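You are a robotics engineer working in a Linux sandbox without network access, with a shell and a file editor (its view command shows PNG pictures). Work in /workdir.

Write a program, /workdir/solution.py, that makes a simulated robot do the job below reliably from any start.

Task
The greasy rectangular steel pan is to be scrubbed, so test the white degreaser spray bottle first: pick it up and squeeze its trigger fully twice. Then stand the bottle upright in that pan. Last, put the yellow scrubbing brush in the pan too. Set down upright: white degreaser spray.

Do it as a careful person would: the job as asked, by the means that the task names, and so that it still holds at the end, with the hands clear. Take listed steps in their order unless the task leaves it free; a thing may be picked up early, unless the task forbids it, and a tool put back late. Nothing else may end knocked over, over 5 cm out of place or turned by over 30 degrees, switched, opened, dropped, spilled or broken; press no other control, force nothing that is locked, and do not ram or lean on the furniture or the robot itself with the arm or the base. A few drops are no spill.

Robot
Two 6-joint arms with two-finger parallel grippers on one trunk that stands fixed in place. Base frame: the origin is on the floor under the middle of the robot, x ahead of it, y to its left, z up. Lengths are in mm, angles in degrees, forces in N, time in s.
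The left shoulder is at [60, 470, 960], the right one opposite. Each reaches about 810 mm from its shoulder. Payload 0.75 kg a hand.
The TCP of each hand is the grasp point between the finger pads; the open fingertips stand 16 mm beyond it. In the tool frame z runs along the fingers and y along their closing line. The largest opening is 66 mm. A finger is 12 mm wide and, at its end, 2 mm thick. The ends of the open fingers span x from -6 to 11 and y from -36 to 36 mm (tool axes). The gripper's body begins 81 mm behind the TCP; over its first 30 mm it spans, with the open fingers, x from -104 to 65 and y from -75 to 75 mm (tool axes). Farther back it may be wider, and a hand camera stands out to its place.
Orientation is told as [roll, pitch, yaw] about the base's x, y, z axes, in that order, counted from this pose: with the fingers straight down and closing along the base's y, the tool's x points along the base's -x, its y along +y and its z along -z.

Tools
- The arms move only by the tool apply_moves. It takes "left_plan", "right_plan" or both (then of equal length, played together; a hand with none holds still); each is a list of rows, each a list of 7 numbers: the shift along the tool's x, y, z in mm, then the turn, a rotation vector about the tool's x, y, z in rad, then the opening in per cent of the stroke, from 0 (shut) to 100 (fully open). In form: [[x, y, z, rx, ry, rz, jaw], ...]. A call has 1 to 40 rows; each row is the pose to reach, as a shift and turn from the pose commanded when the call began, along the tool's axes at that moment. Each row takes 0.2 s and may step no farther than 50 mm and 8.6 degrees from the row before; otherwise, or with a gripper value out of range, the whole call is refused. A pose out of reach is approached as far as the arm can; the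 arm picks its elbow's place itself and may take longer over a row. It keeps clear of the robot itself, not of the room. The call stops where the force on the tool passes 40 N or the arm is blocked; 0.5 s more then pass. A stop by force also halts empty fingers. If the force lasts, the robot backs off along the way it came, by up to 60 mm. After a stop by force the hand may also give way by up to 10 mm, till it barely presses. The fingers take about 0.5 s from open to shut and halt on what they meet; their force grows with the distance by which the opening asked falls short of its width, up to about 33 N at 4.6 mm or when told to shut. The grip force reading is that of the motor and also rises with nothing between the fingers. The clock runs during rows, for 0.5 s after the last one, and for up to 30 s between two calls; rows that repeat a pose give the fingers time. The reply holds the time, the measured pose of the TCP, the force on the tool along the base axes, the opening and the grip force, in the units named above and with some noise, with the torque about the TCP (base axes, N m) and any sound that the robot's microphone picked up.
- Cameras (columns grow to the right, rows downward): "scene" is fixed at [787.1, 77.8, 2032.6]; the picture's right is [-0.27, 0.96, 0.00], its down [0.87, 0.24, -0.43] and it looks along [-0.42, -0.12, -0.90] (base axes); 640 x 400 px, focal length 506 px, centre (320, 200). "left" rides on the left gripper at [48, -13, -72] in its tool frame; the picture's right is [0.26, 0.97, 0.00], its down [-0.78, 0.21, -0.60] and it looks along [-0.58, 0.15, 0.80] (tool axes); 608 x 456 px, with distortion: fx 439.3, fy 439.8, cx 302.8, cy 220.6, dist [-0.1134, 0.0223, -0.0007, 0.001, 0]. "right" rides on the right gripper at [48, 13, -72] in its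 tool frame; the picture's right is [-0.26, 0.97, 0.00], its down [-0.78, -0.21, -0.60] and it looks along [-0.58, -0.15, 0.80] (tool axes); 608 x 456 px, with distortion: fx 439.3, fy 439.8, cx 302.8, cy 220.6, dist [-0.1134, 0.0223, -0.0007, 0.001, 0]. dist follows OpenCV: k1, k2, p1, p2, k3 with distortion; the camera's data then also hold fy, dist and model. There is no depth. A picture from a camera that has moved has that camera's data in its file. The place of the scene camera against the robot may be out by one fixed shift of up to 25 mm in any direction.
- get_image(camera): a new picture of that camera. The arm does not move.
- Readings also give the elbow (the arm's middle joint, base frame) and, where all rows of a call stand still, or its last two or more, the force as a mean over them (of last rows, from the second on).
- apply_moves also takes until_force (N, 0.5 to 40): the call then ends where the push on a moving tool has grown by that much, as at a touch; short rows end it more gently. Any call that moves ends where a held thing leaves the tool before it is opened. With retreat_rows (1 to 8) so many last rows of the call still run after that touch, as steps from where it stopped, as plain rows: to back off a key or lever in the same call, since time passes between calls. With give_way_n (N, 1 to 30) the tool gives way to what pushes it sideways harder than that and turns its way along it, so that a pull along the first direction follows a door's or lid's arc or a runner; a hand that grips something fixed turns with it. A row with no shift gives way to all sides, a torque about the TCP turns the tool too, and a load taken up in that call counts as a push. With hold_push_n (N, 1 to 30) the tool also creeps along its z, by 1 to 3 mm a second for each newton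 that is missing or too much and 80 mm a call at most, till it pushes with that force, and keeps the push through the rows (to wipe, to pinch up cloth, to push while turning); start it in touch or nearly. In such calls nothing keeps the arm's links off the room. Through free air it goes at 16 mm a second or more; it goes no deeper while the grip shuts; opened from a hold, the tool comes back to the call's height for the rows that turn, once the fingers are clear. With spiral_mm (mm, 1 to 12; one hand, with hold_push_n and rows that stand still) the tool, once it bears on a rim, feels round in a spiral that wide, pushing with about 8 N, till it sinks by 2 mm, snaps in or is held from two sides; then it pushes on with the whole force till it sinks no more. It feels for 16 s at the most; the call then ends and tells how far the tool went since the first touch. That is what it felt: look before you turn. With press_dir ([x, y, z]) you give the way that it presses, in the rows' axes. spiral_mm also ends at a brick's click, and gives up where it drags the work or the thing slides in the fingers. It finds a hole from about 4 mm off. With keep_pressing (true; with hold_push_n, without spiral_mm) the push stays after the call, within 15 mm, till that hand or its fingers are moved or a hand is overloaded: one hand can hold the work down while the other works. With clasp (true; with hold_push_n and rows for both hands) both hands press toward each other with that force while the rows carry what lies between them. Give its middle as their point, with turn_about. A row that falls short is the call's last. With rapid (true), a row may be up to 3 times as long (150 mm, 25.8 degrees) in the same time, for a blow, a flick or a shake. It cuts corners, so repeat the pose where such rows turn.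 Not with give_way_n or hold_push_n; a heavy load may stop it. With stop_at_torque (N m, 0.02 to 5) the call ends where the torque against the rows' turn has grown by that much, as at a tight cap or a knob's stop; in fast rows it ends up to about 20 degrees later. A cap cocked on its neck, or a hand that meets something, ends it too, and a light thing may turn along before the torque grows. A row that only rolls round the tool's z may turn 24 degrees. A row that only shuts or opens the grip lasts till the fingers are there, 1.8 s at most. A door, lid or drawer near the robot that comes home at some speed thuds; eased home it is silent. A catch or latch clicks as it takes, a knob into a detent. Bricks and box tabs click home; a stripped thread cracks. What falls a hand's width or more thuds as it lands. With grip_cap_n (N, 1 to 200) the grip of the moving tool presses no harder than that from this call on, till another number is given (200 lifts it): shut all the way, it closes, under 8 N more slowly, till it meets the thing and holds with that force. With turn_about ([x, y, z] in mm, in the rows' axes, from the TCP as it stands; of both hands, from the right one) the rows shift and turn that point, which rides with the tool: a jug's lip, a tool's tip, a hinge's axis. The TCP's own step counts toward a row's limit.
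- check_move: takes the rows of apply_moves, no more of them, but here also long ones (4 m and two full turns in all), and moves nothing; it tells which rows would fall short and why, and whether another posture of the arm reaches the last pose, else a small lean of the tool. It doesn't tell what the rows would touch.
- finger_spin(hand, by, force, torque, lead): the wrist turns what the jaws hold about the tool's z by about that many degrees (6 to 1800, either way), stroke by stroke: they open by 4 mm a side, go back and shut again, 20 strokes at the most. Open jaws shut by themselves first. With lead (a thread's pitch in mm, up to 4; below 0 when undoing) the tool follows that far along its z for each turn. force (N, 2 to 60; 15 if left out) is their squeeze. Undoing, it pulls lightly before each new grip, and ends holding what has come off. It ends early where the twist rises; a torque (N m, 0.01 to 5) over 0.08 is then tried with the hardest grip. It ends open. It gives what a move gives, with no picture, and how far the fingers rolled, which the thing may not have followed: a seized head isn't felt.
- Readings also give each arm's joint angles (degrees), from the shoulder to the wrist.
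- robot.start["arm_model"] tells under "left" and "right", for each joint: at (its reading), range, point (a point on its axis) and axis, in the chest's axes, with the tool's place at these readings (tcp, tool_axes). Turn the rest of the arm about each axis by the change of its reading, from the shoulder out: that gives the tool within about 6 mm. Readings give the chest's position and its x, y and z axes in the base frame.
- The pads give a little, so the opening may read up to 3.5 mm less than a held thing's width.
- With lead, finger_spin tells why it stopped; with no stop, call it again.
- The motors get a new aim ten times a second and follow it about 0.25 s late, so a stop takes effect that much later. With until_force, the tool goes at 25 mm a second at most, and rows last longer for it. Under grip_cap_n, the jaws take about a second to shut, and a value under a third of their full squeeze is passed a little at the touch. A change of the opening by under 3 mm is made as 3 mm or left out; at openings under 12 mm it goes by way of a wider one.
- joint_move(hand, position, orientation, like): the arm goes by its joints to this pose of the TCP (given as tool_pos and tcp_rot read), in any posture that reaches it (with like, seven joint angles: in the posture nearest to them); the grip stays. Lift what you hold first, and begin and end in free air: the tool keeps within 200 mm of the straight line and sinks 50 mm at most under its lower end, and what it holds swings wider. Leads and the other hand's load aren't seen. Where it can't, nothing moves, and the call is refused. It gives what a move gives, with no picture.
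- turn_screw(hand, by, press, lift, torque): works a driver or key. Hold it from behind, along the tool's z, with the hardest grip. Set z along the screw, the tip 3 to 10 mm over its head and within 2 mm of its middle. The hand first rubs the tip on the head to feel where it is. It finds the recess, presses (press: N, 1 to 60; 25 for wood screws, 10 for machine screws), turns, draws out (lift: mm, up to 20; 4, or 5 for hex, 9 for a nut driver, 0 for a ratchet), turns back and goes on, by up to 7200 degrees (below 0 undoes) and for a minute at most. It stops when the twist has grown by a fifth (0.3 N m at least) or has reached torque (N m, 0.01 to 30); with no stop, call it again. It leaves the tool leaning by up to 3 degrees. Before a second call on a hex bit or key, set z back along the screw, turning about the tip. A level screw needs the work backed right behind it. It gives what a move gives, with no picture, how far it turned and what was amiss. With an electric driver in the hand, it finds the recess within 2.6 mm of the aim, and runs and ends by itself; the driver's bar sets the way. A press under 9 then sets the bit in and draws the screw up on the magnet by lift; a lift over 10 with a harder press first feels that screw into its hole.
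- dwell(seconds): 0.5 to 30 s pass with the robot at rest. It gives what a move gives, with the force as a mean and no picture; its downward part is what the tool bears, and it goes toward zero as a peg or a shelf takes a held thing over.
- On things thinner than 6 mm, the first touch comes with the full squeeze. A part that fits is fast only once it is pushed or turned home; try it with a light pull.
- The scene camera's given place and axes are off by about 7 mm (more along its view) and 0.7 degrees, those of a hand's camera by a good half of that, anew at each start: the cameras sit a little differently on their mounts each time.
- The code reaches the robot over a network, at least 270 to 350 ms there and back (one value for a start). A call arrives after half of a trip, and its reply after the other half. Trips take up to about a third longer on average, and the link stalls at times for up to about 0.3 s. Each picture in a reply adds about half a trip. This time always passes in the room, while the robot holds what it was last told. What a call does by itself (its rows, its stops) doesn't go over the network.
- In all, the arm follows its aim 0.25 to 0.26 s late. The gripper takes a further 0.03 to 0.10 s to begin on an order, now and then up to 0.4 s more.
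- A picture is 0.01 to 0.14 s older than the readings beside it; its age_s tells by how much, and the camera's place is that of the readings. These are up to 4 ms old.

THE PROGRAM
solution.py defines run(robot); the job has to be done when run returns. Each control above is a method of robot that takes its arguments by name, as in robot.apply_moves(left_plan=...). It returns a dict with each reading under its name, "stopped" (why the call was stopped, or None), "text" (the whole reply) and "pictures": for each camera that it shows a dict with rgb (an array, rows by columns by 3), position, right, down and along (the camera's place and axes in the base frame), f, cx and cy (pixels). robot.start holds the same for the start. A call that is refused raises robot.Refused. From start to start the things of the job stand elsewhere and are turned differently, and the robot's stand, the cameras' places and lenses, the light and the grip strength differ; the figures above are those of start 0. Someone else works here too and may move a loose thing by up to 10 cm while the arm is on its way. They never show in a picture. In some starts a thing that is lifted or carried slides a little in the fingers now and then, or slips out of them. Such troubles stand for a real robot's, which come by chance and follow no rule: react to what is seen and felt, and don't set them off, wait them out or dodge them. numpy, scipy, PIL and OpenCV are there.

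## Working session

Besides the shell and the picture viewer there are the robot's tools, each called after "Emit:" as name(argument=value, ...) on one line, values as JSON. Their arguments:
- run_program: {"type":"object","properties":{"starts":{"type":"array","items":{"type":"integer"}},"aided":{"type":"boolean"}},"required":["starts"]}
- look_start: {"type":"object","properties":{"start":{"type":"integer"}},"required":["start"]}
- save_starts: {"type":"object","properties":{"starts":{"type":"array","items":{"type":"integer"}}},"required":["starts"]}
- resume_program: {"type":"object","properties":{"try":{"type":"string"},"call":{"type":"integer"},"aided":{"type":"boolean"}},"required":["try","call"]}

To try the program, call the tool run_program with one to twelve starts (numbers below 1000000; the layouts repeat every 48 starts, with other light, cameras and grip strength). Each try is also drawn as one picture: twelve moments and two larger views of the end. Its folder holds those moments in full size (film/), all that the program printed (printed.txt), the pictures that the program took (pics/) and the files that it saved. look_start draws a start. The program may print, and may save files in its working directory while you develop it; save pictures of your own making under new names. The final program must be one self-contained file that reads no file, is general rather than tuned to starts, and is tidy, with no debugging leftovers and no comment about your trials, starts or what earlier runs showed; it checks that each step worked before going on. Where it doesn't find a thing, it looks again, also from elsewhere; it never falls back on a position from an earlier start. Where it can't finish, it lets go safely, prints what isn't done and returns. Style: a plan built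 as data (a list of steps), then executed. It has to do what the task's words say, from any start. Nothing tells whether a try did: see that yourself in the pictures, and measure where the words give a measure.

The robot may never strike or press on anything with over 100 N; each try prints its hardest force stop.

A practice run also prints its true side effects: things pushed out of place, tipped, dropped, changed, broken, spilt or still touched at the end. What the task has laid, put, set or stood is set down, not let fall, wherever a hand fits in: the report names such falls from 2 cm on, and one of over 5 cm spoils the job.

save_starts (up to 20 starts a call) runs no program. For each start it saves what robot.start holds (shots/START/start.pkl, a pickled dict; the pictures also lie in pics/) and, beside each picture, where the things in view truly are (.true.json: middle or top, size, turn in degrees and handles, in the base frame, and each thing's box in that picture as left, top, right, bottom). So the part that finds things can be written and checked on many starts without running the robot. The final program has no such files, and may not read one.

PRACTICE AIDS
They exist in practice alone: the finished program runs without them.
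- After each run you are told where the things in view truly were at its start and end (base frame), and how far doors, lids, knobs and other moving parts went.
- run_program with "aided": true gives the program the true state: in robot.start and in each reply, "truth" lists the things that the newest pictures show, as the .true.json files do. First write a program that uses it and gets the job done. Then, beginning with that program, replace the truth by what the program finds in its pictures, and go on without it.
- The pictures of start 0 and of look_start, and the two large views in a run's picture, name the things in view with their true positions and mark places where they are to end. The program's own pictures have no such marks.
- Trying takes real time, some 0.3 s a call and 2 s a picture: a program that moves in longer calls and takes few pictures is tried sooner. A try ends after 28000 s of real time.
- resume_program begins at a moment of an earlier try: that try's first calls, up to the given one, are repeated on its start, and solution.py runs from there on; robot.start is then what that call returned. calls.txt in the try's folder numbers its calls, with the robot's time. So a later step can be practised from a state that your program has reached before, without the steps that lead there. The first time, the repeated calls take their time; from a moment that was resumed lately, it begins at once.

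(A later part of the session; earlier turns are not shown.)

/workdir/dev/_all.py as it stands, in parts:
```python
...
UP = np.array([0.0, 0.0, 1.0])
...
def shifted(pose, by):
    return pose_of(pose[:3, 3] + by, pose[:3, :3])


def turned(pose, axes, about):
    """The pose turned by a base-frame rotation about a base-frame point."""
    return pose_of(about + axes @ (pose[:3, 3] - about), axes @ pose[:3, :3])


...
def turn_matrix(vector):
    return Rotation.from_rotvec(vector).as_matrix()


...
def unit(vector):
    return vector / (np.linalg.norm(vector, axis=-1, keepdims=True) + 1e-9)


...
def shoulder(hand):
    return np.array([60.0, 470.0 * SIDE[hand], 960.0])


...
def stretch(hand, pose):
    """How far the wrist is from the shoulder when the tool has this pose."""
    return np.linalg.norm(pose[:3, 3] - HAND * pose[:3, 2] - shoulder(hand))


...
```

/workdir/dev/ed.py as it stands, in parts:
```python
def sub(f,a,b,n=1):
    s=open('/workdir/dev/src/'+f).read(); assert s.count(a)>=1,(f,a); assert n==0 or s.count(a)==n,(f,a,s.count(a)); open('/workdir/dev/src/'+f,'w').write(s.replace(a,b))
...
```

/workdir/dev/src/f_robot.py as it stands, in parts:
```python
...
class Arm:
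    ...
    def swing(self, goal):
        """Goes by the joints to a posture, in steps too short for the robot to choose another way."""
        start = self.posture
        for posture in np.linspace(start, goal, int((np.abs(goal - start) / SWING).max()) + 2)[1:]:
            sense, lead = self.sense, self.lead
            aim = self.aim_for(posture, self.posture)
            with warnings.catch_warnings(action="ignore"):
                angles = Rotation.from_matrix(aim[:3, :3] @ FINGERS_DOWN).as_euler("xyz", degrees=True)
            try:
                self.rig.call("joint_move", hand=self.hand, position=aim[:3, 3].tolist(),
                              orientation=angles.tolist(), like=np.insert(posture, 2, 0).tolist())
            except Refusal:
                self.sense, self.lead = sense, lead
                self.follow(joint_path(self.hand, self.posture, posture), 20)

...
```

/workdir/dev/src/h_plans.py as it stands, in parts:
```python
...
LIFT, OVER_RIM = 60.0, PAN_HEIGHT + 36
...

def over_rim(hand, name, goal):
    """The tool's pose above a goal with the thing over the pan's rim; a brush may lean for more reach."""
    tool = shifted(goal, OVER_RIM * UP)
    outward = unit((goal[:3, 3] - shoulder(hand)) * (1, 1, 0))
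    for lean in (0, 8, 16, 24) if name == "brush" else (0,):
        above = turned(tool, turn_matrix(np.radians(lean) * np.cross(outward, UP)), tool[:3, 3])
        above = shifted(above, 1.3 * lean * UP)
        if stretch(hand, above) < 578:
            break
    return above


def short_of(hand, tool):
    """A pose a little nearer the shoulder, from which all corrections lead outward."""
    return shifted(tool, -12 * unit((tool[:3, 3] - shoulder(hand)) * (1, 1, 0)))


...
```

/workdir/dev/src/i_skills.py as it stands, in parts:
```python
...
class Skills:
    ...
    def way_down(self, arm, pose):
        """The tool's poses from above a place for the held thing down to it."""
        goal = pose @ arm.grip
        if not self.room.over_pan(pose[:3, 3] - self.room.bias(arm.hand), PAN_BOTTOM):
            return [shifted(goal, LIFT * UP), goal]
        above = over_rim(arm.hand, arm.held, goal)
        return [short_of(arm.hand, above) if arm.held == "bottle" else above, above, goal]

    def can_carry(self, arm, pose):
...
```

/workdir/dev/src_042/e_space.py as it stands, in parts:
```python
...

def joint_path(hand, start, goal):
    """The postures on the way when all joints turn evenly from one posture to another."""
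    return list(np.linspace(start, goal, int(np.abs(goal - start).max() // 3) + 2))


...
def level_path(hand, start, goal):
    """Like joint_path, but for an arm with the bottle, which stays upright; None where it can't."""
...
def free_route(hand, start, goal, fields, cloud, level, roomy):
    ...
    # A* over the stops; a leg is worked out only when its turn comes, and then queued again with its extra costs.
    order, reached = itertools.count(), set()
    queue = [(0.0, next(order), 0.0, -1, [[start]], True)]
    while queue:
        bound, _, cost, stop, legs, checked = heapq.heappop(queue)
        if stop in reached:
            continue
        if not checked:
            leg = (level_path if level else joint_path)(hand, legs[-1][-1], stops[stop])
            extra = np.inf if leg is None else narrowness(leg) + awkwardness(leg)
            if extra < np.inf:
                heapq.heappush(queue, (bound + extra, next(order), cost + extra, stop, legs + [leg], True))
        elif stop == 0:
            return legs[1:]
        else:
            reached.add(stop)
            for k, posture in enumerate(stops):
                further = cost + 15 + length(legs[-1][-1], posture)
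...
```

```bash
cd /workdir/dev && cat src/d_vision.py; cat t_over.py
```

```text
# ---------------------------------------------------------------- vision
# A thing is found by laying its shape's outline over the edges of a picture: a search over
# places and turns first, then a least-squares fit of the pose.

DIRECTIONS = 16
LIKELY, SURE = 0.45, 0.56       # scores of a fit in a hand camera's picture


@dataclass
class Sighting:
    pose: np.ndarray
    score: float        # how well the outline lies on edges, 0 to 1
    seen: float         # share of the outline that is in view
    colour: float       # how well the inside has the thing's colour, 0 to 1

    @property
    def worth(self):
        return self.seen * self.score + (1 - self.seen) * 0.5 + 0.3 * (self.colour - 1)

    def beats(self, score):
        """Whether it scores higher than this; more is asked of an outline of which little is in view."""
        return self.seen > 0.15 and self.score > score + max(0.3 - self.seen, 0)


def sample(image, pixels):
    grid = np.asarray(pixels, np.float32).reshape(len(pixels), -1, 2)
    values = cv2.remap(image, grid, None, cv2.INTER_LINEAR, borderMode=cv2.BORDER_CONSTANT)
    return values.reshape(np.shape(pixels)[:-1] + image.shape[2:])


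class View:
    """A picture, freed of distortion and colour cast, with its camera."""

    def __init__(self, picture, camera=None):
        rgb = np.asarray(picture["rgb"], np.float32)
        self.f, self.centre = picture["f"], np.array([picture["cx"], picture["cy"]], float)
        self.camera = self.camera_of(picture) if camera is None else camera
        self.open = np.ones(rgb.shape[:2], np.float32)
        if picture.get("dist") is not None:
            lens = np.array([[self.f, 0, self.centre[0]], [0, picture.get("fy", self.f), self.centre[1]], [0, 0, 1]])
            self.centre = self.centre + 20
            ideal = np.array([[self.f, 0, self.centre[0]], [0, self.f, self.centre[1]], [0, 0, 1]])
            maps = cv2.initUndistortRectifyMap(lens, np.asarray(picture["dist"], float), None, ideal,
                                               (rgb.shape[1] + 40, rgb.shape[0] + 40), cv2.CV_32FC1)
            rgb = cv2.remap(rgb, *maps, cv2.INTER_LINEAR, borderMode=cv2.BORDER_REPLICATE)
            self.open = cv2.remap(self.open, *maps, cv2.INTER_NEAREST)
        self.open = cv2.erode(self.open, np.ones((5, 5)), borderValue=0)
        some = rgb[::4, ::4].reshape(-1, 3)
        brightest = np.maximum(np.percentile(some, 99, axis=0), 205)
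        self.glare = cv2.erode((cv2.blur(rgb, (2, 2)) > brightest - 7).all(2).astype(np.float32), np.ones((3, 3)))
        high, low = some.max(1), some.min(1)
        grey = some[(high > 70) & (high < 245) & (high - low < 0.33 * high)]
        if len(grey) > 200:
            rgb = rgb / np.median(grey / grey.mean(1, keepdims=True), axis=0).astype(np.float32)
        self.rgb = rgb
        self.channels = {}

    @staticmethod
    def camera_of(picture):
        axes = np.stack([picture[name] for name in ("right", "down", "along")], axis=1)
        return pose_of(picture["position"], Rotation.from_matrix(axes).as_matrix())

    def project(self, points):
        local = apply(inverse(self.camera), points)
        return self.centre + self.f * local[..., :2] / np.maximum(local[..., 2:], 1.0)

    def ray(self, pixel):
        return self.camera[:3, :3] @ np.append((pixel - self.centre) / self.f, 1.0)

    def at_height(self, pixel, z):
        ray = self.ray(pixel)
        return self.camera[:3, 3] + ray * (z - self.camera[2, 3]) / ray[2]

    def hulls(self, parts, pose):
        """For each part in front of the camera: the corners on its outline, and their pixels."""
        to_camera = inverse(self.camera) @ pose
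        for part in parts:
            local = apply(to_camera, part)
            ahead = local[:, 2] > 0.3 * np.hypot(local[:, 0], local[:, 1]) + 5
            if ahead.sum() >= 3:
                pixels = self.centre + self.f * local[ahead, :2] / local[ahead, 2:]
                order = cv2.convexHull(pixels.astype(np.float32), returnPoints=False)[:, 0]
                if len(order) >= 3:
                    yield part[ahead][order], pixels[order]

    def hide(self, parts, pose, margin):
        """Leaves what lies behind these parts out of all fits."""
        for _, pixels in self.hulls(parts, pose):
            corners = np.round(pixels).astype(np.int32)
            cv2.fillConvexPoly(self.open, corners, 0.0)
            cv2.polylines(self.open, [corners], True, 0.0, 2 * margin)

    def telling(self, look):
        """Where an edge of such a thing would show: a white one's doesn't in glare."""
        return self.open * (1 - self.glare) if look.colour == "white" else self.open

    def outline(self, parts, pose, count):
        """About `count` points on the outline: in the thing's frame, as pixels, and their normals."""
        hulls = list(self.hulls(parts, pose))
        if not hulls:
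            return np.zeros((0, 3)), np.zeros((0, 2)), np.zeros((0, 2))
        sides = [np.roll(pixels, -1, axis=0) - pixels for _, pixels in hulls]
        corners, starts = (np.concatenate(x) for x in zip(*hulls))
        ends = np.concatenate([np.roll(c, -1, axis=0) for c, _ in hulls])
        first = np.cumsum([0] + [len(s) for s in sides[:-1]])
        sides = np.concatenate(sides)
        normals = unit(sides[:, ::-1] * (1, -1))
        away = np.linalg.norm(starts + sides / 2 - self.centre, axis=1) / self.f
        lengths = np.linalg.norm(sides, axis=1) * (away < 2) + 1e-6
        reached = np.cumsum(lengths)
        count = int(count * (2 if len(hulls) > 1 else 1))
        marks = (np.arange(count) + 0.5) * reached[-1] / count
        side = np.searchsorted(reached, marks)
        share = 1 - ((reached[side] - marks) / lengths[side])[:, None]
        points = corners[side] + share * (ends[side] - corners[side])
        pixels = self.project(apply(pose, points))
        beyond = (pixels + 1.5 * normals[side]) @ normals.T - (starts * normals).sum(1)
        free = (np.maximum.reduceat(beyond, first, axis=1) > 0).all(1)
        return points[free], pixels[free], normals[side][free]

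    def channel(self, colour):
        """The gradient of a measure that is high inside such a thing, and its colour's likeness."""
        if colour not in self.channels:
            red, green, blue = cv2.split(cv2.GaussianBlur(self.rgb, (0, 0), 0.8))
            high, low = np.maximum(np.maximum(red, green), blue), np.minimum(np.minimum(red, green), blue)
            if colour == "white":
                measure = (low + (red + green + blue) / 3) / 8
                likeness = np.clip((low - 50) / 70, 0, 1) * np.clip(2.2 - 8 * (high - low) / (high + 1), 0, 1)
            elif colour == "yellow":
                likeness = (np.minimum(red, green) - blue - 1.2 * np.maximum(abs(red - green) - 0.2 * high, 0)
                            - 2 * np.maximum(green - red, 0)) / (high + 25)
                measure, likeness = 30 * np.clip(likeness, 0.05, 0.4), np.clip(5 * likeness - 0.5, 0, 1)
            elif colour == "brown":
                measure = -14 * np.log(blue + 25)
                likeness = np.clip(8 * (np.minimum(green, red) - blue) / (high + 10), 0, 1) * (red > 1.05 * green)
            else:
                measure, likeness = -14 * np.log(high + 25), np.clip((130 - high) / 50, 0, 1)
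            gradient = np.dstack([cv2.Sobel(measure, cv2.CV_32F, *order) / 8 for order in ((1, 0), (0, 1))])
            ramp = (cv2.GaussianBlur(gradient, (0, 0), 3) * gradient).sum(2) / ((gradient ** 2).sum(2) + 1e-6)
            gradient *= np.clip(1.25 * (1 - ramp), 0, 1)[..., None]
            self.channels[colour] = gradient, cv2.blur(likeness.astype(np.float32), (3, 3))
        return self.channels[colour]

    @staticmethod
    def edge_worth(gradient, normals, reverse):
        """Strength and likeness (0 to 1) of an outline with these normals, given the gradients."""
        inward = -(gradient[..., 0] * normals[..., 0] + gradient[..., 1] * normals[..., 1])
        aligned = (inward ** 2 / (gradient[..., 0] ** 2 + gradient[..., 1] ** 2 + 0.02)) ** 2
        worth = aligned * np.where(inward > 0, np.float32(1), np.float32(reverse))
        return np.abs(inward) * worth, np.tanh(np.abs(inward) / 0.7) * worth

    def search(self, look, poses, reach, stride, unseen=0.25):
        """Slides each pose's outline by up to `reach` pixels; gives (worth, pose, shift), best first.

        What is out of view counts as much as `unseen`."""
        gradient, likeness = self.channel(look.colour)
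        steps = int(reach // stride)
        rim = 2 * steps + 2
        maps, telling = [], self.telling(look)
        for angle in np.arange(DIRECTIONS) * 2 * np.pi / DIRECTIONS:
            worth = self.edge_worth(gradient, np.float32([np.cos(angle), np.sin(angle)]), look.reverse)[1]
            worth = cv2.dilate(cv2.blur(worth, (2, 2)), np.ones((stride + 1, stride + 1)))
            maps.append(np.where(telling > 0, cv2.blur(worth, (stride + 1, stride + 1)), unseen))
        maps.append(np.where(self.open > 0, likeness, 0.7))
        maps = [np.pad(m[::stride, ::stride], rim, constant_values=unseen if i < DIRECTIONS else 0.7)
                for i, m in enumerate(maps)]
        limit = np.array(maps[0].shape[::-1]) - steps - 1

        def slide(pixels, layers):
            total = np.zeros((2 * steps + 1, 2 * steps + 1), np.float32)
            for (u, v), layer in zip(np.clip(np.round(pixels / stride).astype(int) + rim, steps, limit), layers):
                total += maps[layer][v - steps:v + steps + 1, u - steps:u + steps + 1]
            return total / len(pixels)

        found = []
        for pose in poses:
            _, pixels, normals = self.outline(look.parts, pose, 110)
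            if len(pixels):
                layers = np.round(np.arctan2(normals[:, 1], normals[:, 0]) * DIRECTIONS / (2 * np.pi)).astype(int)
                total = slide(pixels, layers % DIRECTIONS)
                total += 0.3 * slide(self.project(apply(pose, look.inside)), itertools.repeat(DIRECTIONS))
                v, u = np.unravel_index(total.argmax(), total.shape)
                found.append((total[v, u], pose, (np.array([u, v]) - steps) * stride))
        return sorted(found, key=lambda f: -f[0])

    def fit(self, look, pose, slack, reaches=(8, 5, 3, 3)):
        """Draws the pose onto the nearest edges. slack: expected error along and about x, y, z."""
        gradient, likeness = self.channel(look.colour)
        spread = np.concatenate([slack[:3], np.radians(slack[3:])])
        moved, telling = np.zeros(6), self.telling(look)
        for reach in reaches:
            points, pixels, normals = self.outline(look.parts, pose, 260)
            shown = sample(telling, pixels) > 0.99 if len(pixels) else np.zeros(0, bool)
            if shown.sum() < 12:
                return Sighting(pose, 0.0, 0.0, 0.0)
            points, pixels, normals = apply(pose, points[shown]), pixels[shown], normals[shown]
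            offsets = np.linspace(-reach, reach, 4 * reach + 1)
            across = sample(gradient, pixels[:, None] + offsets[:, None] * normals[:, None])
            strength, worth = self.edge_worth(across, normals[:, None], look.reverse)
            peak = np.zeros(strength.shape, bool)
            peak[:, 1:-1] = (strength[:, 1:-1] >= strength[:, :-2]) & (strength[:, 1:-1] > strength[:, 2:])
            best = (peak * worth * strength ** 0.3 * np.exp(-(offsets / reach) ** 2)).argmax(1)
            rows = np.arange(len(best))
            gaps, trust = offsets[best], (worth * peak)[rows, best]
            middle = apply(pose, look.middle)
            nudges = [np.broadcast_to(e, points.shape) for e in np.eye(3)]
            nudges += [np.cross(e, points - middle) for e in np.eye(3)]
            slopes = np.stack([((self.project(points + 1e-3 * n) - pixels) * normals).sum(1) / 1e-3
                               for n in nudges], axis=1)
            step = np.zeros(6)
            for width in np.linspace(0.6 * reach, 0.25 * reach, 5):
                weights = 0.1 * trust / (1 + ((gaps - slopes @ step) / width) ** 2) ** 2
                step = np.linalg.solve(slopes.T @ (weights[:, None] * slopes) + np.diag(spread ** -2.0),
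                                       slopes.T @ (weights * gaps) - moved / spread ** 2)
            moved += step
            pose = shifted(turned(pose, turn_matrix(step[3:]), middle), step[:3])
        near = np.abs(offsets - (slopes @ step)[:, None]) <= 1.3
        inside = self.project(apply(pose, look.inside))
        clear = sample(self.open, inside) > 0.99
        colour = sample(likeness, inside[clear]).mean() if clear.any() else 0.7
        return Sighting(pose, float((worth * near * peak).max(1).mean()), float(shown.mean()), float(colour))


def slid_on_level(view, look, pose, shift):
    """The pose moved on its level so that it shows `shift` pixels away."""
    middle = apply(pose, look.middle)
    return shifted(pose, view.at_height(view.project(middle) + shift, middle[2]) - middle)


def best_of(sightings):
    return max(sightings, key=lambda s: s.worth, default=None)


def surest(sightings):
    return max(filter(None, sightings), key=lambda s: (s.beats(LIKELY), s.worth), default=None)


def likely(sighting):
    return sighting if sighting and sighting.beats(LIKELY) else None


WORK_AREA = np.array([[200.0, -600.0], [800.0, 500.0]])
# Slacks for View.fit
ON_LEVEL, CLOSE_BY, IN_HAND = np.array([[30, 30, 25, 0.3, 0.3, 20], [15, 15, 15, 4, 4, 15], [3, 3, 3, 2, 2, 2]])


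def colour_patches(view, look, z, least_area):
    """Middles, on the level z, of the larger patches of a thing's colour in the work area."""
    mask = cv2.morphologyEx((view.channel(look.colour)[1] > 0.5).astype(np.uint8), cv2.MORPH_OPEN, np.ones((3, 3)))
    _, _, stats, middles = cv2.connectedComponentsWithStats(mask)
    scale = (view.camera[2, 3] - z) / view.f
    places = [view.at_height(middle, z) for middle, stat in zip(middles[1:], stats[1:])
              if stat[cv2.CC_STAT_AREA] * scale ** 2 > least_area]
    return [p for p in places if (p[:2] > WORK_AREA[0]).all() and (p[:2] < WORK_AREA[1]).all()]


def likeliest(view, look, poses, reach, stride, count):
    """The best few results of a search, as poses, with only a few at one place."""
    kept = []
    for _, pose, shift in view.search(look, poses, reach, stride):
        pose = slid_on_level(view, look, pose, shift)
        if len(kept) < count and sum(1 + (angle_between(pose, k) < 25) for k in kept if distance(pose, k) < 40) < 3:
            kept.append(pose)
    return kept


def find_among(view, look, poses, reach, count):
    """The best fit near one of some poses, after a coarse and a fine search."""
    rough = likeliest(view, look, poses, reach, 2, count)
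    poses = [shifted(pose @ standing(0, 0, 0, yaw), up * UP) for pose in rough for yaw in range(-8, 9, 4)
             for up in ((-20, 0, 20) if look is PAN else (0,))]
    return best_of(view.fit(look, pose, ON_LEVEL, (4, 3, 3)) for pose in likeliest(view, look, poses, 14, 1, 8))


def area_cells(size):
    return [(x, y) for x in np.arange(WORK_AREA[0, 0] + size / 2, WORK_AREA[1, 0], size)
            for y in np.arange(WORK_AREA[0, 1] + size / 2, WORK_AREA[1, 1], size)]


def find_pan(view):
    poses = [standing(x, y, COUNTER, yaw) for x, y in area_cells(200) for yaw in range(0, 180, 8)]
    return find_among(view, PAN, poses, 56, 4)


def find_brush(view):
    poses = [standing(x, y, COUNTER, yaw) for x, y, _ in colour_patches(view, BRUSH, COUNTER + 55, 1200)
             for yaw in range(0, 360, 10)]
    return find_among(view, BRUSH, poses, 24, 8)


def find_bottle(view):
    cells = [standing(x, y, COUNTER, 0) for x, y in area_cells(100)]
    promising = [cell for _, cell, _ in view.search(PLAIN_BOTTLE, cells, 28, 2)[:16]]
    poses = [cell @ standing(0, 0, 0, yaw) for cell in promising for yaw in range(0, 360, 15)]
    return find_among(view, BOTTLE, poses, 28, 40)


def find_near(view, look, expected, yaws, slack):
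    """Looks in a hand camera's picture for a thing within about `slack` mm of where it is expected."""
    middle = apply(expected, look.middle)
    sight, span = unit(middle - view.camera[:3, 3]), np.linalg.norm(middle - view.camera[:3, 3])
    depths = np.linspace(-slack, slack, 2 * int(round(slack / span / 0.07)) + 1) if slack > 0.035 * span else [0]
    asides, reach = ((-0.7, 0, 0.7), 0.45 * slack) if slack > 0.15 * span else ((0,), slack)
    poses = [shifted(turned(expected @ standing(0, 0, 0, yaw), turn_matrix(np.radians(tilt) * sight), middle),
                     depth * sight + aside * slack * view.camera[:3, 0])
             for yaw, depth, aside, tilt in itertools.product(yaws, depths, asides, (-4, 0, 4) if slack > 12 else (0,))]
    kept = []
    for _, pose, shift in view.search(look, poses, min(view.f * (reach / span + 0.09), 200), 4, 0.35):
        middle = apply(pose, look.middle)
        depth = apply(inverse(view.camera), middle)[2]
        pose = shifted(pose, view.camera[:3, 3] + depth * view.ray(view.project(middle) + shift) - middle)
        if len(kept) < 12 and sum(distance(pose, k) < slack / 3 and angle_between(pose, k) < 10 for k in kept) < 2:
            kept.append(pose)
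    return surest(view.fit(look, pose, CLOSE_BY, (12, 8, 5, 3, 3)) for pose in kept)


def find_about(view, look, expected, slack):
    """Like find_near, but it searches on, ever more widely and round its best find, until it is sure."""
    found = None
    for yaws, more in (((0,), 0), ((-33, -22, -11, 11, 22, 33), 0), ((-24, -12, 0, 12, 24), 15)):
        found = surest([found, find_near(view, look, expected, yaws, slack + more)])
        if found and (slack > 12 or not found.beats(SURE)):
            found = surest([found, find_near(view, look, found.pose, (-12, 0, 12), 14)])
        if found and found.beats(SURE):
            break
    return found


def find_from_afar(view, look):
    """Searches all of the work area that a hand's camera has in view."""
    cells = [standing(x, y, COUNTER, 0) for x, y in area_cells(200)]
    found = [find_near(view, look, cell, range(0, 360, 20), 80) for cell in cells
             if (np.abs(view.project(apply(cell, look.middle)) - view.centre) < view.centre + 40).all()]
    return best_of(s for s in found if s and s.seen > 0.6 and s.colour > 0.45 and abs(s.pose[2, 3] - COUNTER) < 50)


def trigger_pull(view, pose):
    """By how many degrees a close picture shows the trigger pulled, or None."""
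    rough = [s.pose for angle in (14, TRIGGER_STOP) if (s := find_about(view, bottle_look(angle), pose, 10))]
    found = {angle: surest(view.fit(bottle_look(angle), guess, CLOSE_BY, (8, 5, 3, 3)) for guess in rough)
             for angle in (10, 14, 16, 18, 20, TRIGGER_STOP)}
    scores = {angle: s.score + 0.02 * (angle == TRIGGER_STOP) for angle, s in found.items() if likely(s)}
    return max(scores, key=scores.get, default=None)


def pivoted_brush(view, tool, grip):
    """The pose of a held brush that has turned between the fingers, or None where it hasn't."""
    def fit(angle, sunk):
        pose = tool @ pose_of(axes=spin("y", angle)) @ inverse(shifted(grip, sunk * UP))
        return view.fit(BRUSH, pose, IN_HAND, (12, 8, 5, 3, 3))

    best = max((fit(angle, sunk) for angle in range(-35, 36, 5) for sunk in (0, 4, 8)), key=lambda s: s.score)
    return best.pose if best.score > max(LIKELY, fit(0, 0).score + 0.3) else None


def collar_slope(view, pose):
    """How steeply a hand's camera looks up at the dark underside of the held bottle's collar, or None."""
    camera = apply(inverse(pose), view.camera[:3, 3])
    toward = unit(camera * (1, 1, 0))
    angles = np.radians(heading(toward) + np.arange(-72, 73, 8))
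    shifts = np.array(list(itertools.product(np.arange(-15.0, 29), range(-4, 5, 2), np.arange(-50.0, 10))))
    shifts = shifts @ np.array([toward, np.cross(UP, toward), UP])
    grey = np.log(cv2.GaussianBlur(view.rgb.mean(2), (0, 0), 1.2) + 10)

    def shade(radius, z):
        arc = np.stack([radius * np.cos(angles), radius * np.sin(angles), np.full(len(angles), z)], axis=1)
        return sample(grey, view.project(apply(pose, arc + shifts[:, None])))

    underside, side = shade(COLLAR_RADIUS - 0.8, COLLAR), shade(COLLAR_RADIUS, COLLAR + 1.5)
    neck = np.maximum(shade(COLLAR_RADIUS, COLLAR - 7), shade(COLLAR_RADIUS, COLLAR - 10))
    worth = np.tanh((side - underside) / 0.4).mean(1) + np.tanh((neck - underside)[:, 6:-6] / 0.4).mean(1)
    sight = COLLAR_RADIUS * toward + COLLAR * UP + shifts[worth.argmax()] - camera
    return -sight[2] / (sight @ toward) if worth.max() > 1.1 else None


from ld import *
import sys
np.set_printoptions(suppress=True,precision=0,linewidth=200)
S=pickle.load(open('over.pkl','rb')); N={'pan':'steam pan','bottle':'white degreaser spray','brush':'scrubbing brush'}
class R0:
    class Refused(Exception): pass
def room_of(r):
    rb=R0(); rb.start=dict(r['read']); rig=Rig(rb); room=Room(rig); room.poses=dict(r['poses']); room.biases=dict(r['biases']); room.camera_error=r['camera_error']
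    for h,a in rig.arms.items(): a.held,a.grip=r['held'][h]; a.mount=r['mount'][h]
    rig.picture=lambda cam:picture(r)
    return room
def err(room,r,name):
    T=true_pose(r['truth'][N[name]]); P=true_pose(r['truth'][N['pan']]); t=r['truth'][N[name]]
    if name=='bottle': T[2,3]=t['foot_top_z'][0]
    return (room.scene_pose(name)-room.poses['pan'])[:3,3]-(T-P)[:3,3]
if __name__=='__main__':
  E=[]
  for d,n,h,name,r,sc,seen,first in S:
    if name!='bottle' or not first: continue
    room=room_of(r); e0=err(room,r,name); room.survey=lambda v:None
    held=room.check_over_pan(room.rig.arms[h]); e1=err(room,r,name); E.append((np.hypot(*e0[:2]),np.hypot(*e1[:2])))
    if max(E[-1])>14: print(d,n,h[0],e0,e1,held and f'{held.score:.2f} {held.seen:.2f}','' if (e0!=e1).any() else 'UNUSED')
  E=np.array(E); print(len(E),np.percentile(E,[50,75,90,100],axis=0).T)
```

```bash
cd /workdir/dev && cat src/a_geom.py src/b_kin.py src/c_shapes.py
```

```text
"""Tests the degreaser spray, stands it in the steel pan and lays the scrubbing brush beside it.

One hand holds the bottle by its neck while the other squeezes the trigger against the collar.
The job is the list PLAN at the end of this file. run() always takes the first step that isn't
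done, so a step that went wrong, or was undone by someone, is taken up again.
"""

import heapq
import itertools
import warnings
from contextlib import contextmanager
from dataclasses import dataclass
from functools import cache, cached_property, partial

import cv2
import numpy as np
from scipy.spatial.transform import Rotation


class Setback(Exception):
    """A step did not work; the plan is taken up again at the first thing that is still undone."""


class Refusal(Setback):
    """The robot refused a call, and nothing has moved."""


# ---------------------------------------------------------------- geometry
# A pose is a 4 x 4 matrix in the base frame; lengths in mm, angles in degrees.

UP = np.array([0.0, 0.0, 1.0])


def spin(axis, degrees):
    c, s = np.cos(np.radians(degrees)), np.sin(np.radians(degrees))
    i, j = {"x": (1, 2), "y": (2, 0), "z": (0, 1)}[axis]
    matrix = np.eye(3)
    matrix[i, i], matrix[i, j], matrix[j, i], matrix[j, j] = c, -s, s, c
    return matrix


def pose_of(place=(0, 0, 0), axes=None):
    pose = np.eye(4)
    pose[:3, 3] = place
    if axes is not None:
        pose[:3, :3] = axes
    return pose


def standing(x, y, z, yaw):
    return pose_of((x, y, z), spin("z", yaw))


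def inverse(pose):
    return pose_of(-pose[:3, :3].T @ pose[:3, 3], pose[:3, :3].T)


def apply(pose, points):
    return np.asarray(points, float) @ pose[:3, :3].T + pose[:3, 3]


def shifted(pose, by):
    return pose_of(pose[:3, 3] + by, pose[:3, :3])


def turned(pose, axes, about):
    """The pose turned by a base-frame rotation about a base-frame point."""
    return pose_of(about + axes @ (pose[:3, 3] - about), axes @ pose[:3, :3])


def backed(pose, distance):
    """A tool pose drawn back along its fingers."""
    return shifted(pose, -distance * pose[:3, 2])


def turn_vector(axes):
    return Rotation.from_matrix(axes).as_rotvec()


def turn_matrix(vector):
    return Rotation.from_rotvec(vector).as_matrix()


def angle_between(a, b):
    return np.degrees(np.linalg.norm(turn_vector(a[:3, :3].T @ b[:3, :3])))


def distance(a, b):
    return np.linalg.norm(a[:3, 3] - b[:3, 3])


def blend(a, b, share):
    turn = turn_matrix(share * turn_vector(a[:3, :3].T @ b[:3, :3]))
    return pose_of((1 - share) * a[:3, 3] + share * b[:3, 3], a[:3, :3] @ turn)


def wrap(degrees):
    return (degrees + 180) % 360 - 180


def heading(vector):
    return np.degrees(np.arctan2(vector[1], vector[0]))


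def yaw_of(pose):
    return heading(pose[:3, 0])


def unit(vector):
    return vector / (np.linalg.norm(vector, axis=-1, keepdims=True) + 1e-9)


def righting(axis):
    """The smallest rotation that makes a direction vertical."""
    pivot = np.cross(axis, UP)
    return turn_matrix(unit(pivot) * np.arctan2(np.linalg.norm(pivot), axis[2]))


# ---------------------------------------------------------------- arm kinematics
# A posture is the six moving joints: waist, shoulder, elbow, forearm roll, wrist bend, hand roll.

SIDE = {"left": 1.0, "right": -1.0}
OTHER = {"left": "right", "right": "left"}
UPPER_ARM, UPPER_ARM_BEND, FOREARM, HAND = 305.9, 11.3, 300.0, 200.0
JOINT_LOW = np.array([-175, -104, 2, -175, -105, -175])
JOINT_HIGH = np.array([175, 70, 178, 175, 126, 175])
PARKED = np.array([-40.0, -42, 100, 0, 95, 0])
FINGERS_DOWN = np.diag([-1.0, 1.0, -1.0])
FINGERS_LEVEL = spin("y", -90) @ FINGERS_DOWN


def shoulder(hand):
    return np.array([60.0, 470.0 * SIDE[hand], 960.0])


def tool_pose(place, bearing, dip, roll=0.0):
    """Fingers pointing along `bearing`, `dip` degrees below level; the camera is underneath."""
    return pose_of(place, spin("z", bearing) @ spin("y", dip) @ FINGERS_LEVEL @ spin("z", roll))


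def forward(hand, posture):
    """The tool's pose, the elbow and the wrist in a posture."""
    sense = -SIDE[hand]
    waist = spin("z", sense * posture[0])
    elbow = shoulder(hand) + UPPER_ARM * (waist @ spin("y", posture[1] + UPPER_ARM_BEND))[:, 2]
    forearm = waist @ spin("y", posture[1] + posture[2] - 90)
    wrist = elbow + FOREARM * forearm[:, 0]
    axes = forearm @ spin("x", sense * posture[3]) @ spin("y", posture[4]) @ spin("x", sense * posture[5])
    axes = axes @ FINGERS_LEVEL
    return pose_of(wrist + HAND * axes[:, 2], axes), elbow, wrist


def stretch(hand, pose):
    """How far the wrist is from the shoulder when the tool has this pose."""
    return np.linalg.norm(pose[:3, 3] - HAND * pose[:3, 2] - shoulder(hand))


def postures(hand, pose, margin=3.0):
    """The elbow-up postures that reach a pose, `margin` degrees inside the joints' limits."""
    wrist = pose[:3, 3] - HAND * pose[:3, 2] - shoulder(hand)
    span = np.linalg.norm(wrist)
    if not 100 < span < UPPER_ARM + FOREARM - 2:
        return []
    bearing, rise = heading(wrist), np.degrees(np.arcsin(wrist[2] / span))
    at_shoulder = np.degrees(np.arccos((UPPER_ARM ** 2 + span ** 2 - FOREARM ** 2) / (2 * UPPER_ARM * span)))
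    at_wrist = np.degrees(np.arccos((FOREARM ** 2 + span ** 2 - UPPER_ARM ** 2) / (2 * FOREARM * span)))
    lean, dip = 90 - rise - at_shoulder - UPPER_ARM_BEND, at_wrist - rise
    rest = (spin("z", bearing) @ spin("y", dip)).T @ pose[:3, :3] @ FINGERS_LEVEL.T
    sense, found = -SIDE[hand], []
    for s in (1, -1):
        posture = np.array([sense * bearing, lean, dip + 90 - lean,
                            sense * heading((-s * rest[2, 0], s * rest[1, 0])),
                            s * np.degrees(np.arccos(np.clip(rest[0, 0], -1, 1))),
                            sense * heading((s * rest[0, 2], s * rest[0, 1]))])
        if (posture >= JOINT_LOW + margin).all() and (posture <= JOINT_HIGH - margin).all():
            found.append(posture)
    return found


def nearest_posture(hand, pose, like):
    return min(postures(hand, pose), key=lambda p: np.abs(p - like).sum(), default=None)


def posture_with(hand, arm_joints, axes, like):
    """The posture with these waist, shoulder and elbow angles that gives the tool these axes, or None."""
    wrist = forward(hand, (*arm_joints, 0, 0, 0))[2]
    return nearest_posture(hand, pose_of(wrist + HAND * axes[:, 2], axes), like)


def leaning(hand, posture, lean):
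    """The posture with another shoulder angle but the tool's height and axes kept, or None."""
    tool, _, wrist = forward(hand, posture)
    drop = shoulder(hand)[2] + UPPER_ARM * np.cos(np.radians(lean + UPPER_ARM_BEND)) - wrist[2]
    elbow = np.degrees(np.arcsin(np.clip(drop / FOREARM, -1, 1))) + 90 - lean
    return posture_with(hand, (posture[0], lean, elbow), tool[:3, :3], posture) if elbow > 25 else None


# The bottle is near the payload: far out, the shoulder can hold it and lean forward, but not draw it back.
LADEN_MASSES = np.array([0.85, 0.93, 0.98])     # at the elbow, the wrist and the tool, kg
MOST_MOMENT = 1.13                              # kg m


def overload(hand, posture):
    """By how much the weight of an arm with the bottle is beyond what its shoulder can draw back."""
    tool, elbow, wrist = forward(hand, posture)
    outward = spin("z", -SIDE[hand] * posture[0])[:, 0]
    return LADEN_MASSES @ (np.array([elbow, wrist, tool[:3, 3]]) - shoulder(hand)) @ outward / 1000 - MOST_MOMENT


def farthest_lean(hand, posture):
    """The largest shoulder angle from which an arm with the bottle can come to this posture."""
    lean = posture[1]
    while (outer := leaning(hand, posture, lean + 2)) is not None and overload(hand, outer) < -0.01:
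        lean += 2
    return lean + 0.5


# ---------------------------------------------------------------- shapes
# A shape is a list of convex parts, each given by its corner points. A thing's origin is
# the middle of its foot; x runs toward the bottle's nozzle or along the brush or the pan.

COUNTER = 855.0
BOTTLE_RADIUS, BOTTLE_HEIGHT = 42.0, 310.0
COLLAR, COLLAR_RADIUS = 252.5, 16.4
PAN_HEIGHT, PAN_FLOOR = 100.0, 4.0
PAN_OUTSIDE, PAN_MOUTH, PAN_BOTTOM = np.array([[162.5, 132.5], [147.5, 117.5], [135.0, 105.0]])
BRUSH_HEIGHT = 84.0


def lathe(*rings):
    angles = np.linspace(0, 2 * np.pi, 28, endpoint=False)
    return np.array([(r * np.cos(a), r * np.sin(a), z) for z, r in rings for a in angles])


def plate(half_width, *corners):
    """An x-z polygon, thickened along y."""
    return np.array([(x, y, z) for x, z in corners for y in (-half_width, half_width)], float)


def slab(heights, *corners):
    """An x-y polygon, mirrored in y and thickened along z."""
    return np.array([(x, s * y, z) for x, y in corners for s in (-1, 1) for z in heights], float)


def tube(half_width, half_depth, *path):
    """An oval tube along an x-z path, as one part for each stretch."""
    path = np.array(path, float)
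    across = unit(np.gradient(path, axis=0))[:, ::-1] * (-1, 1)
    angles = np.linspace(0, 2 * np.pi, 12, endpoint=False)
    rings = [[(x + half_depth * np.cos(a) * u, half_width * np.sin(a), z + half_depth * np.cos(a) * v)
              for a in angles] for (x, z), (u, v) in zip(path, across)]
    return [np.array(a + b) for a, b in zip(rings, rings[1:])]


def rounded_rectangle(half, radius, z):
    angles = np.radians([0, 22.5, 45, 67.5, 90])
    return np.array([(sx * (half[0] - radius + radius * np.cos(a)),
                      sy * (half[1] - radius + radius * np.sin(a)), z)
                     for sx in (-1, 1) for sy in (-1, 1) for a in angles])


BOTTLE_BODY = [
    lathe((0, 39), (4, 42), (50, 42), (95, 42), (138, 42), (146, 41.5), (152, 38.8), (191, 20)),
    lathe((191, 20), (215, 16.1)),
    lathe((215, 16.1), (236.6, 19.1), (240.6, 18.5), (252.5, 12.6)),
    lathe((252.5, 16.4), (272, 16.4)),
]
TRIGGER_PIVOT, TRIGGER_STOP = np.array([33.5, 0, 293]), 22
TRIGGER = [
    plate(5.3, (27, 289), (36.1, 288.4), (42.2, 264.5), (34.2, 262.5)),
    plate(5.3, (42.2, 264.5), (34.2, 262.5), (50.7, 237.1), (55.2, 239.6)),
]
BOTTLE_HEAD = [
    plate(10.2, (-13.3, 272), (11.8, 272), (15.8, 292), (-20.1, 288.5)),
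    plate(10.4, (-34.8, 291), (-19, 287.7), (41.6, 294.7), (41, 307), (39, 310), (-22.5, 308.4),
          (-28.8, 305.7), (-32.5, 299.3)),
    plate(7.2, (41, 295.7), (54.7, 295.7), (54.7, 308.8), (41, 308.8)),
]
BRUSH_PARTS = [
    slab((25.5, 32.5), (-81, 16), (-74, 24), (0, 29.2), (41.6, 31.6), (57, 26.8), (74.5, 12.5), (82, 4)),
    *tube(13.7, 8.5, (-61.5, 32), (-66.5, 58), (-62, 68.5), (-51, 75.5), (0, 75.5), (36.5, 75), (48, 67.6),
          (53, 56.5), (59, 32)),
]


@dataclass(frozen=True, eq=False)
class Look:
    """How a thing shows in a picture."""
    parts: list
    colour: str         # its entry in View.channel
    reverse: float      # worth of an edge whose contrast runs the wrong way
    middle: tuple       # the point that it is turned about in a fit
    inside: list        # points that show its colour


def bottle_look(pulled):
    trigger = [TRIGGER_PIVOT + (part - TRIGGER_PIVOT) @ spin("y", pulled).T for part in TRIGGER]
    return Look(BOTTLE_BODY + BOTTLE_HEAD + trigger, "white", 0.7, (0, 0, 240),
                [(0, 0, z) for z in (30, 70, 150, 180, 210, 240, 300)])


BOTTLE = bottle_look(0)
PLAIN_BOTTLE = Look(BOTTLE_BODY, "white", 0.5, (0, 0, 130), BOTTLE.inside)
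BRUSH = Look(BRUSH_PARTS, "yellow", 0.0, (0, 0, 60),
             [(x, 0, z) for x in (-45, -15, 15, 45) for z in (35, 75)])
PAN = Look([rounded_rectangle(PAN_MOUTH, 22, PAN_HEIGHT)], "brown", 0.0, (0, 0, PAN_HEIGHT),
           [(x, y, PAN_HEIGHT) for x in (-100, -35, 35, 100) for y in (-70, 0, 70)])


def finger_parts(opening):
    """Both fingers in the tool's frame."""
    sections = ((16.6, -2.3, 7.7, 0, 1.6), (-45, -22.6, 21, 5.3, 26))
    return [np.array([(x, side * (opening / 2 + y), z) for z, low, high, inner, outer in sections
                      for x in (low, high) for y in (inner, outer)]) for side in (-1, 1)]


FULL_OPENING = 66.0
FINGERS = Look(finger_parts(FULL_OPENING), "black", 0.0, (0, 0, 16), [(0, -37, 8), (0, 37, 8)])
```

```bash
cd /workdir/dev && cp -r src src_043 && cat ed.py && cat mk.sh && python - <<'EOF'
from ed import *
sub('h_plans.py','''def over_rim(hand, name, goal):
    """The tool's pose above a goal with the thing over the pan's rim; a brush may lean for more reach."""
    tool = shifted(goal, OVER_RIM * UP)
    outward = unit((goal[:3, 3] - shoulder(hand)) * (1, 1, 0))
    for lean in (0, 8, 16, 24) if name == "brush" else (0,):
        above = turned(tool, turn_matrix(np.radians(lean) * np.cross(outward, UP)), tool[:3, 3])
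        above = shifted(above, 1.3 * lean * UP)
        if stretch(hand, above) < 578:
            break
    return above
''','''def in_reach(hand, name, tool, step=3, most_stretch=594):
    """A pose of the tool; with the brush, it leans outward by up to three steps where it needs more reach."""
    outward = unit((tool[:3, 3] - shoulder(hand)) * (1, 1, 0))
    for lean in range(0, 4 * step, step) if name == "brush" else (0,):
        pose = turned(tool, turn_matrix(np.radians(lean) * np.cross(outward, UP)), tool[:3, 3])
        pose = shifted(pose, 1.3 * lean * UP)
        if stretch(hand, pose) < most_stretch:
            break
    return pose


def over_rim(hand, name, goal):
    """The tool's pose above a goal with the thing over the pan's rim."""
    return in_reach(hand, name, shifted(goal, OVER_RIM * UP), 8, 578)
''')
sub('i_skills.py','''            return [shifted(goal, LIFT * UP), goal]
        above = over_rim(arm.hand, arm.held, goal)
        return [short_of(arm.hand, above) if arm.held == "bottle" else above, above, goal]
''','''            return [in_reach(arm.hand, arm.held, shifted(goal, LIFT * UP), 6), in_reach(arm.hand, arm.held, goal)]
        above = over_rim(arm.hand, arm.held, goal)
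        return [short_of(arm.hand, above) if arm.held == "bottle" else above, above, in_reach(arm.hand, arm.held, goal)]
''')
sub('e_space.py','def joint_path(hand, start, goal):','def joint_path(start, goal):')
sub('e_space.py','''            leg = (level_path if level else joint_path)(hand, legs[-1][-1], stops[stop])
''','''            leg = level_path(hand, legs[-1][-1], stops[stop]) if level else joint_path(legs[-1][-1], stops[stop])
''')
sub('f_robot.py','joint_path(self.hand, self.posture, posture)','joint_path(self.posture, posture)')
EOF
grep -n "joint_path" *.py src/*.py; cat mkover.py; cat sim.py
```

```text
def sub(f,a,b,n=1):
    s=open('/workdir/dev/src/'+f).read(); assert s.count(a)>=1,(f,a); assert n==0 or s.count(a)==n,(f,a,s.count(a)); open('/workdir/dev/src/'+f,'w').write(s.replace(a,b))
def cut(f,a,b,new):
    s=open('/workdir/dev/src/'+f).read(); i=s.index(a); j=s.index(b,i) if b else len(s); open('/workdir/dev/src/'+f,'w').write(s[:i]+new+s[j:])
#!/bin/bash
cd /workdir/dev; if [ "$1" = final ]; then cat src/*.py > ../solution.py; else cat src/*.py harness.py > ../solution.py; fi; python -c "import ast;ast.parse(open('/workdir/solution.py').read())"
_all.py:781:def joint_path(hand, start, goal):
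_all.py:818:    """Like joint_path, but for an arm with the bottle, which stays upright; None where it can't."""
_all.py:887:            leg = (level_path if level else joint_path)(hand, legs[-1][-1], stops[stop])
_all.py:1045:                self.follow(joint_path(self.hand, self.posture, posture), 20)
sim.py:63:        for q in joint_path(hand,s.q[hand],like)[1:]: s.go(hand,q)
t_r.py:7:    for q in joint_path('left',arm.posture,g)[::4]+[g]: print(q,forward('left',q)[0][:3,3],[round(x.arm_gap('left',q,arm.cloud)) for x in F])
src/e_space.py:86:def joint_path(start, goal):
src/e_space.py:123:    """Like joint_path, but for an arm with the bottle, which stays upright; None where it can't."""
src/e_space.py:192:            leg = level_path(hand, legs[-1][-1], stops[stop]) if level else joint_path(legs[-1][-1], stops[stop])
src/f_robot.py:146:                self.follow(joint_path(self.posture, posture), 20)
from ld import *
import re
S=[]
for f in sorted(glob.glob('/workdir/runs/0[34]*/log.txt')):
    d=f.split('/')[-2]
    if int(d[:3])<36: continue
    txt=open(f).read(); R=None; prev=None
    for m in re.finditer(r'#(\d+) survey[^\n]*\n[^\n]*over pan sc ([\d.]+) seen ([\d.]+)',txt):
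        R=R or recs(d); r=R[int(m[1])-1]
        h=next(h for h in SIDE if r['held'][h][0]); name=r['held'][h][0]
        if r['truth']: S.append((d,int(m[1]),h,name,r,float(m[2]),float(m[3]),prev is None or int(m[1])>prev+1)); prev=int(m[1])
pickle.dump(S,open('over.pkl','wb')); print(len(S))
"""offline logic test: sim.py "range(48)" [jitter]"""
import ld,_all as A,sys,time,io,contextlib,traceback
from ld import *
np.set_printoptions(suppress=True,precision=0,linewidth=200)
A.SAG[:]=0; A.STICK[:]=0; A.STICK_BY_WEIGHT[:]=0
class Fake:
    class Refused(Exception): pass
    def __init__(s,seed,jit):
        s.rng=rng=np.random.default_rng(seed); st=load(seed%48); T=truth(seed%48)
        s.T={n:true_pose(T[k]) for n,k in(('pan','steam pan'),('bottle','white degreaser spray'),('brush','scrubbing brush'))}
        s.err=np.append(rng.normal(0,14,2),0)*(jit>0)
        back=apply(s.T['pan'],rounded_rectangle(PAN_OUTSIDE,30,0))[:,0].max()
        s.pot=([((0,0,0),(0,0,100),122)],pose_of((max(back,540)+180,s.T['pan'][1,3]-70,COUNTER)))
        s.q={h:np.delete(st[h+'_joint angles'],2).astype(float) for h in SIDE}; s.cmd={h:forward(h,s.q[h])[0] for h in SIDE}
        s.open={h:66. for h in SIDE}; s.held={h:None for h in SIDE}; s.notes=[]; s.far=0; s.sing=0; s.gap=(99,''); s.t=0; s.pulls=0; s.jit=jit
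        s.mover=rng.choice(['bottle','brush','pan',None,None,None]) if jit else None; s.slide=jit and rng.random()<0.2
        s.pivot=int(rng.choice([-22,-22,-22,22,0])) if jit else 0
        s.start={**s.read(),'pictures':{'scene':0,'left':0,'right':0}}
    def read(s):
        out={'text':'','stopped':None,'pictures':{'scene':0,'left':0,'right':0}}
        for h in SIDE:
            P=forward(h,s.q[h])[0]
            with warnings.catch_warnings(action='ignore'): out[h+'_tcp_rot']=Rotation.from_matrix(P[:3,:3]@FINGERS_DOWN).as_euler('xyz',degrees=True)
            out[h+'_tool_pos']=P[:3,3]; out[h+'_joint angles']=np.insert(s.q[h],2,0); out[h+'_opening']=s.open[h]
        return out
    def level(s,P): return COUNTER+4*(np.abs(apply(inverse(s.T['pan']),P[:3,3])[:2])<PAN_BOTTOM).all()
    def go(s,h,q):
        s.q[h]=q; P=forward(h,q)[0]; s.far=max(s.far,round(stretch(h,P))); s.sing+=bool(s.held[h] and abs(q[4])<4); cloud=cloud_of(GRIPPER_SOLID+finger_solid(s.open[h])); name=None
        if s.held[h]:
            name,g=s.held[h]; s.T[name]=P@inverse(g); cloud=np.concatenate([cloud,apply(inverse(g),CLOUD[name])])
        for n in ('pan','bottle','brush','pot','arm'):
            if n==name: continue
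            if n in('bottle','brush','arm') and np.linalg.norm(s.T['bottle' if n=='arm' else n][:3,3]+(0,0,50 if n=='brush' else 230)-P[:3,3])<(75 if n=='brush' else 70) and not name: continue
            sol=[s.pot] if n=='pot' else arm_solids(OTHER[h],s.q[OTHER[h]],s.open[OTHER[h]]) if n=='arm' else [(SOLID[n],s.T[n])]
            s.gap=min(s.gap,(round(Obstacles(sol).arm_gap(h,q,cloud)),n+':'+h[0]+':'+str(name)))
    def apply_moves(s,**k):
        (key,rows),=k.items(); h=key[:-5]; base=s.cmd[h]
        for r in rows:
            s.t+=.2; s.cmd[h]=P=base@pose_of(r[:3],turn_matrix(r[3:6]))
            if s.held[h]:
                name,g=s.held[h]; L=P@inverse(g); P=shifted(P,max(0,s.level(L)-L[2,3])*UP)
            q=min(postures(h,P,0),key=lambda p:np.abs(p-s.q[h]).sum(),default=None)
            if q is None: s.notes.append('UNREACH')
            else:
                if np.abs(q-s.q[h]).max()>90: s.notes.append('JUMP')
                s.go(h,q)
            o=r[6]*.66; tcp=forward(h,s.q[h])[0]
            if o>5:
                if s.held[h]:
                    name=s.held[h][0]; L=s.T[name]
                    if L[2,3]-s.level(L)>3: s.notes.append('DROP')
                    s.T[name]=standing(*L[:2,3],s.level(L),yaw_of(L)); s.held[h]=None
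                s.open[h]=o
            elif not s.held[h] and s.open[h]>5 and s.open[h]!=50:
                s.open[h]=0
                if s.held[OTHER[h]]: s.open[h]=50; s.pulls+=1
                else:
                    for n,z,w in(('bottle',WAIST,32),('brush',70,23)):
                        if np.linalg.norm(apply(s.T[n],(0,0,z))-tcp[:3,3])<15: s.held[h]=(n,inverse(s.T[n])@tcp); s.open[h]=w; s.notes.append(h[0]+n[:2])
        return s.read()
    def joint_move(s,hand,position,orientation,like):
        P=pose_of(position,Rotation.from_euler('xyz',orientation,degrees=True).as_matrix()@FINGERS_DOWN); like=np.delete(like,2)
        for q in joint_path(hand,s.q[hand],like)[1:]: s.go(hand,q)
        s.cmd[hand]=P; s.t+=2
        m=s.mover
        if m and s.t>12 and not any(s.held.values()) and s.level(s.T['bottle'])==COUNTER and (m!='brush' or s.rng.random()<.3):
            for _ in range(50):
                a=s.rng.uniform(0,6.3); N=shifted(s.T[m]@standing(0,0,0,s.rng.uniform(-20,20)),s.rng.uniform(40,100)*np.array([np.cos(a),np.sin(a),0]))
                cl=CLOUD.get(m,cloud_of(PAN_SOLID)); O=Obstacles([(SOLID[n],s.T[n]) for n in SOLID if n!=m]+[s.pot]+[x for h in SIDE for x in arm_solids(h,s.q[h],66)])
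                if O.gap(cl,N)>35 and apply(N,cl)[:,0].min()>240 and N[0,3]<700: s.T[m]=N; s.mover=None; s.notes.append('moved '+m); break
        return s.read()
    def get_image(s,camera): return s.read()
def survey(room,view=None):
    f=room.rig.robot
    for n in SOLID:
        if not room.rig.holding(n): room.poses[n]=shifted(f.T[n],f.err)
def over(room,arm):
    survey(room); room.biases[arm.hand]=-room.rig.robot.err
def sight(room,arm,name,expected,slack,all_round):
    f=room.rig.robot; P=f.T[name]
    if distance(P,expected)>slack+25: return None
    return turned(shifted(P,f.rng.normal(0,.7,3)),turn_matrix(f.rng.normal(0,.015,3)),apply(P,LOOK[name].middle))
def slide(arm):
    f=arm.rig.robot
    if f.slide and f.T['bottle'][2,3]>900 and f.rng.random()<.3:
        f.slide=False; f.notes.append('slide'); arm.grip=shifted(arm.grip,40*UP); f.held[arm.hand]=('bottle',shifted(f.held[arm.hand][1],40*UP)); return 40.
    return 0.
def pivot(arm):
    f=arm.rig.robot
    if f.pivot and f.T['brush'][2,3]>900 and f.rng.random()<.5:
        a=f.pivot; f.pivot=0; f.notes.append(f'pivot{a}'); D=pose_of(axes=spin('y',-a))
        arm.grip=shifted(arm.grip,4*UP)@D; f.held[arm.hand]=('brush',shifted(f.held[arm.hand][1],4*UP)@D); return True
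    return False
def cal(arm,p): arm.mount=np.eye(4)
Room.survey=survey; Room.overview=lambda *a:None; Room.check_over_pan=over; Room.sight=sight; Arm.calibrate=cal; Arm.look=lambda a:None; Skills.measure_slide=staticmethod(slide); Skills.measure_pivot=staticmethod(pivot); A.trigger_pull=lambda v,p:22
if __name__=='__main__':
  for seed in eval(sys.argv[1]):
    f=Fake(seed,len(sys.argv)>2); out=io.StringIO(); t0=time.time()
    with contextlib.redirect_stdout(out):
        try: run(f)
        except Exception: print('setback',traceback.format_exc()[-900:])
    for c in (Planner,Choices):
        for m in vars(c).values():
            if hasattr(m,'cache_clear'): m.cache_clear()
    L=out.getvalue().split('\n'); ok=f.pulls==2 and f.level(f.T['bottle'])>COUNTER and f.level(f.T['brush'])>COUNTER and not any(f.held.values())
    sb=[l.split('setback')[1][2:] for l in L if 'setback' in l]
    if 'Traceback' in out.getvalue(): print(out.getvalue()[-900:])
    print(seed,'OK ' if ok else 'FAIL',f'{time.time()-t0:.0f}s',f.gap,f.far,'sing',f.sing,*[n for k,n in enumerate(f.notes) if not k or f.notes[k-1]!=n or n[0] in 'lr'],'|',*dict((x,0) for x in [f'{s}*{sb.count(s)};' for s in sb]),flush=True)
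```

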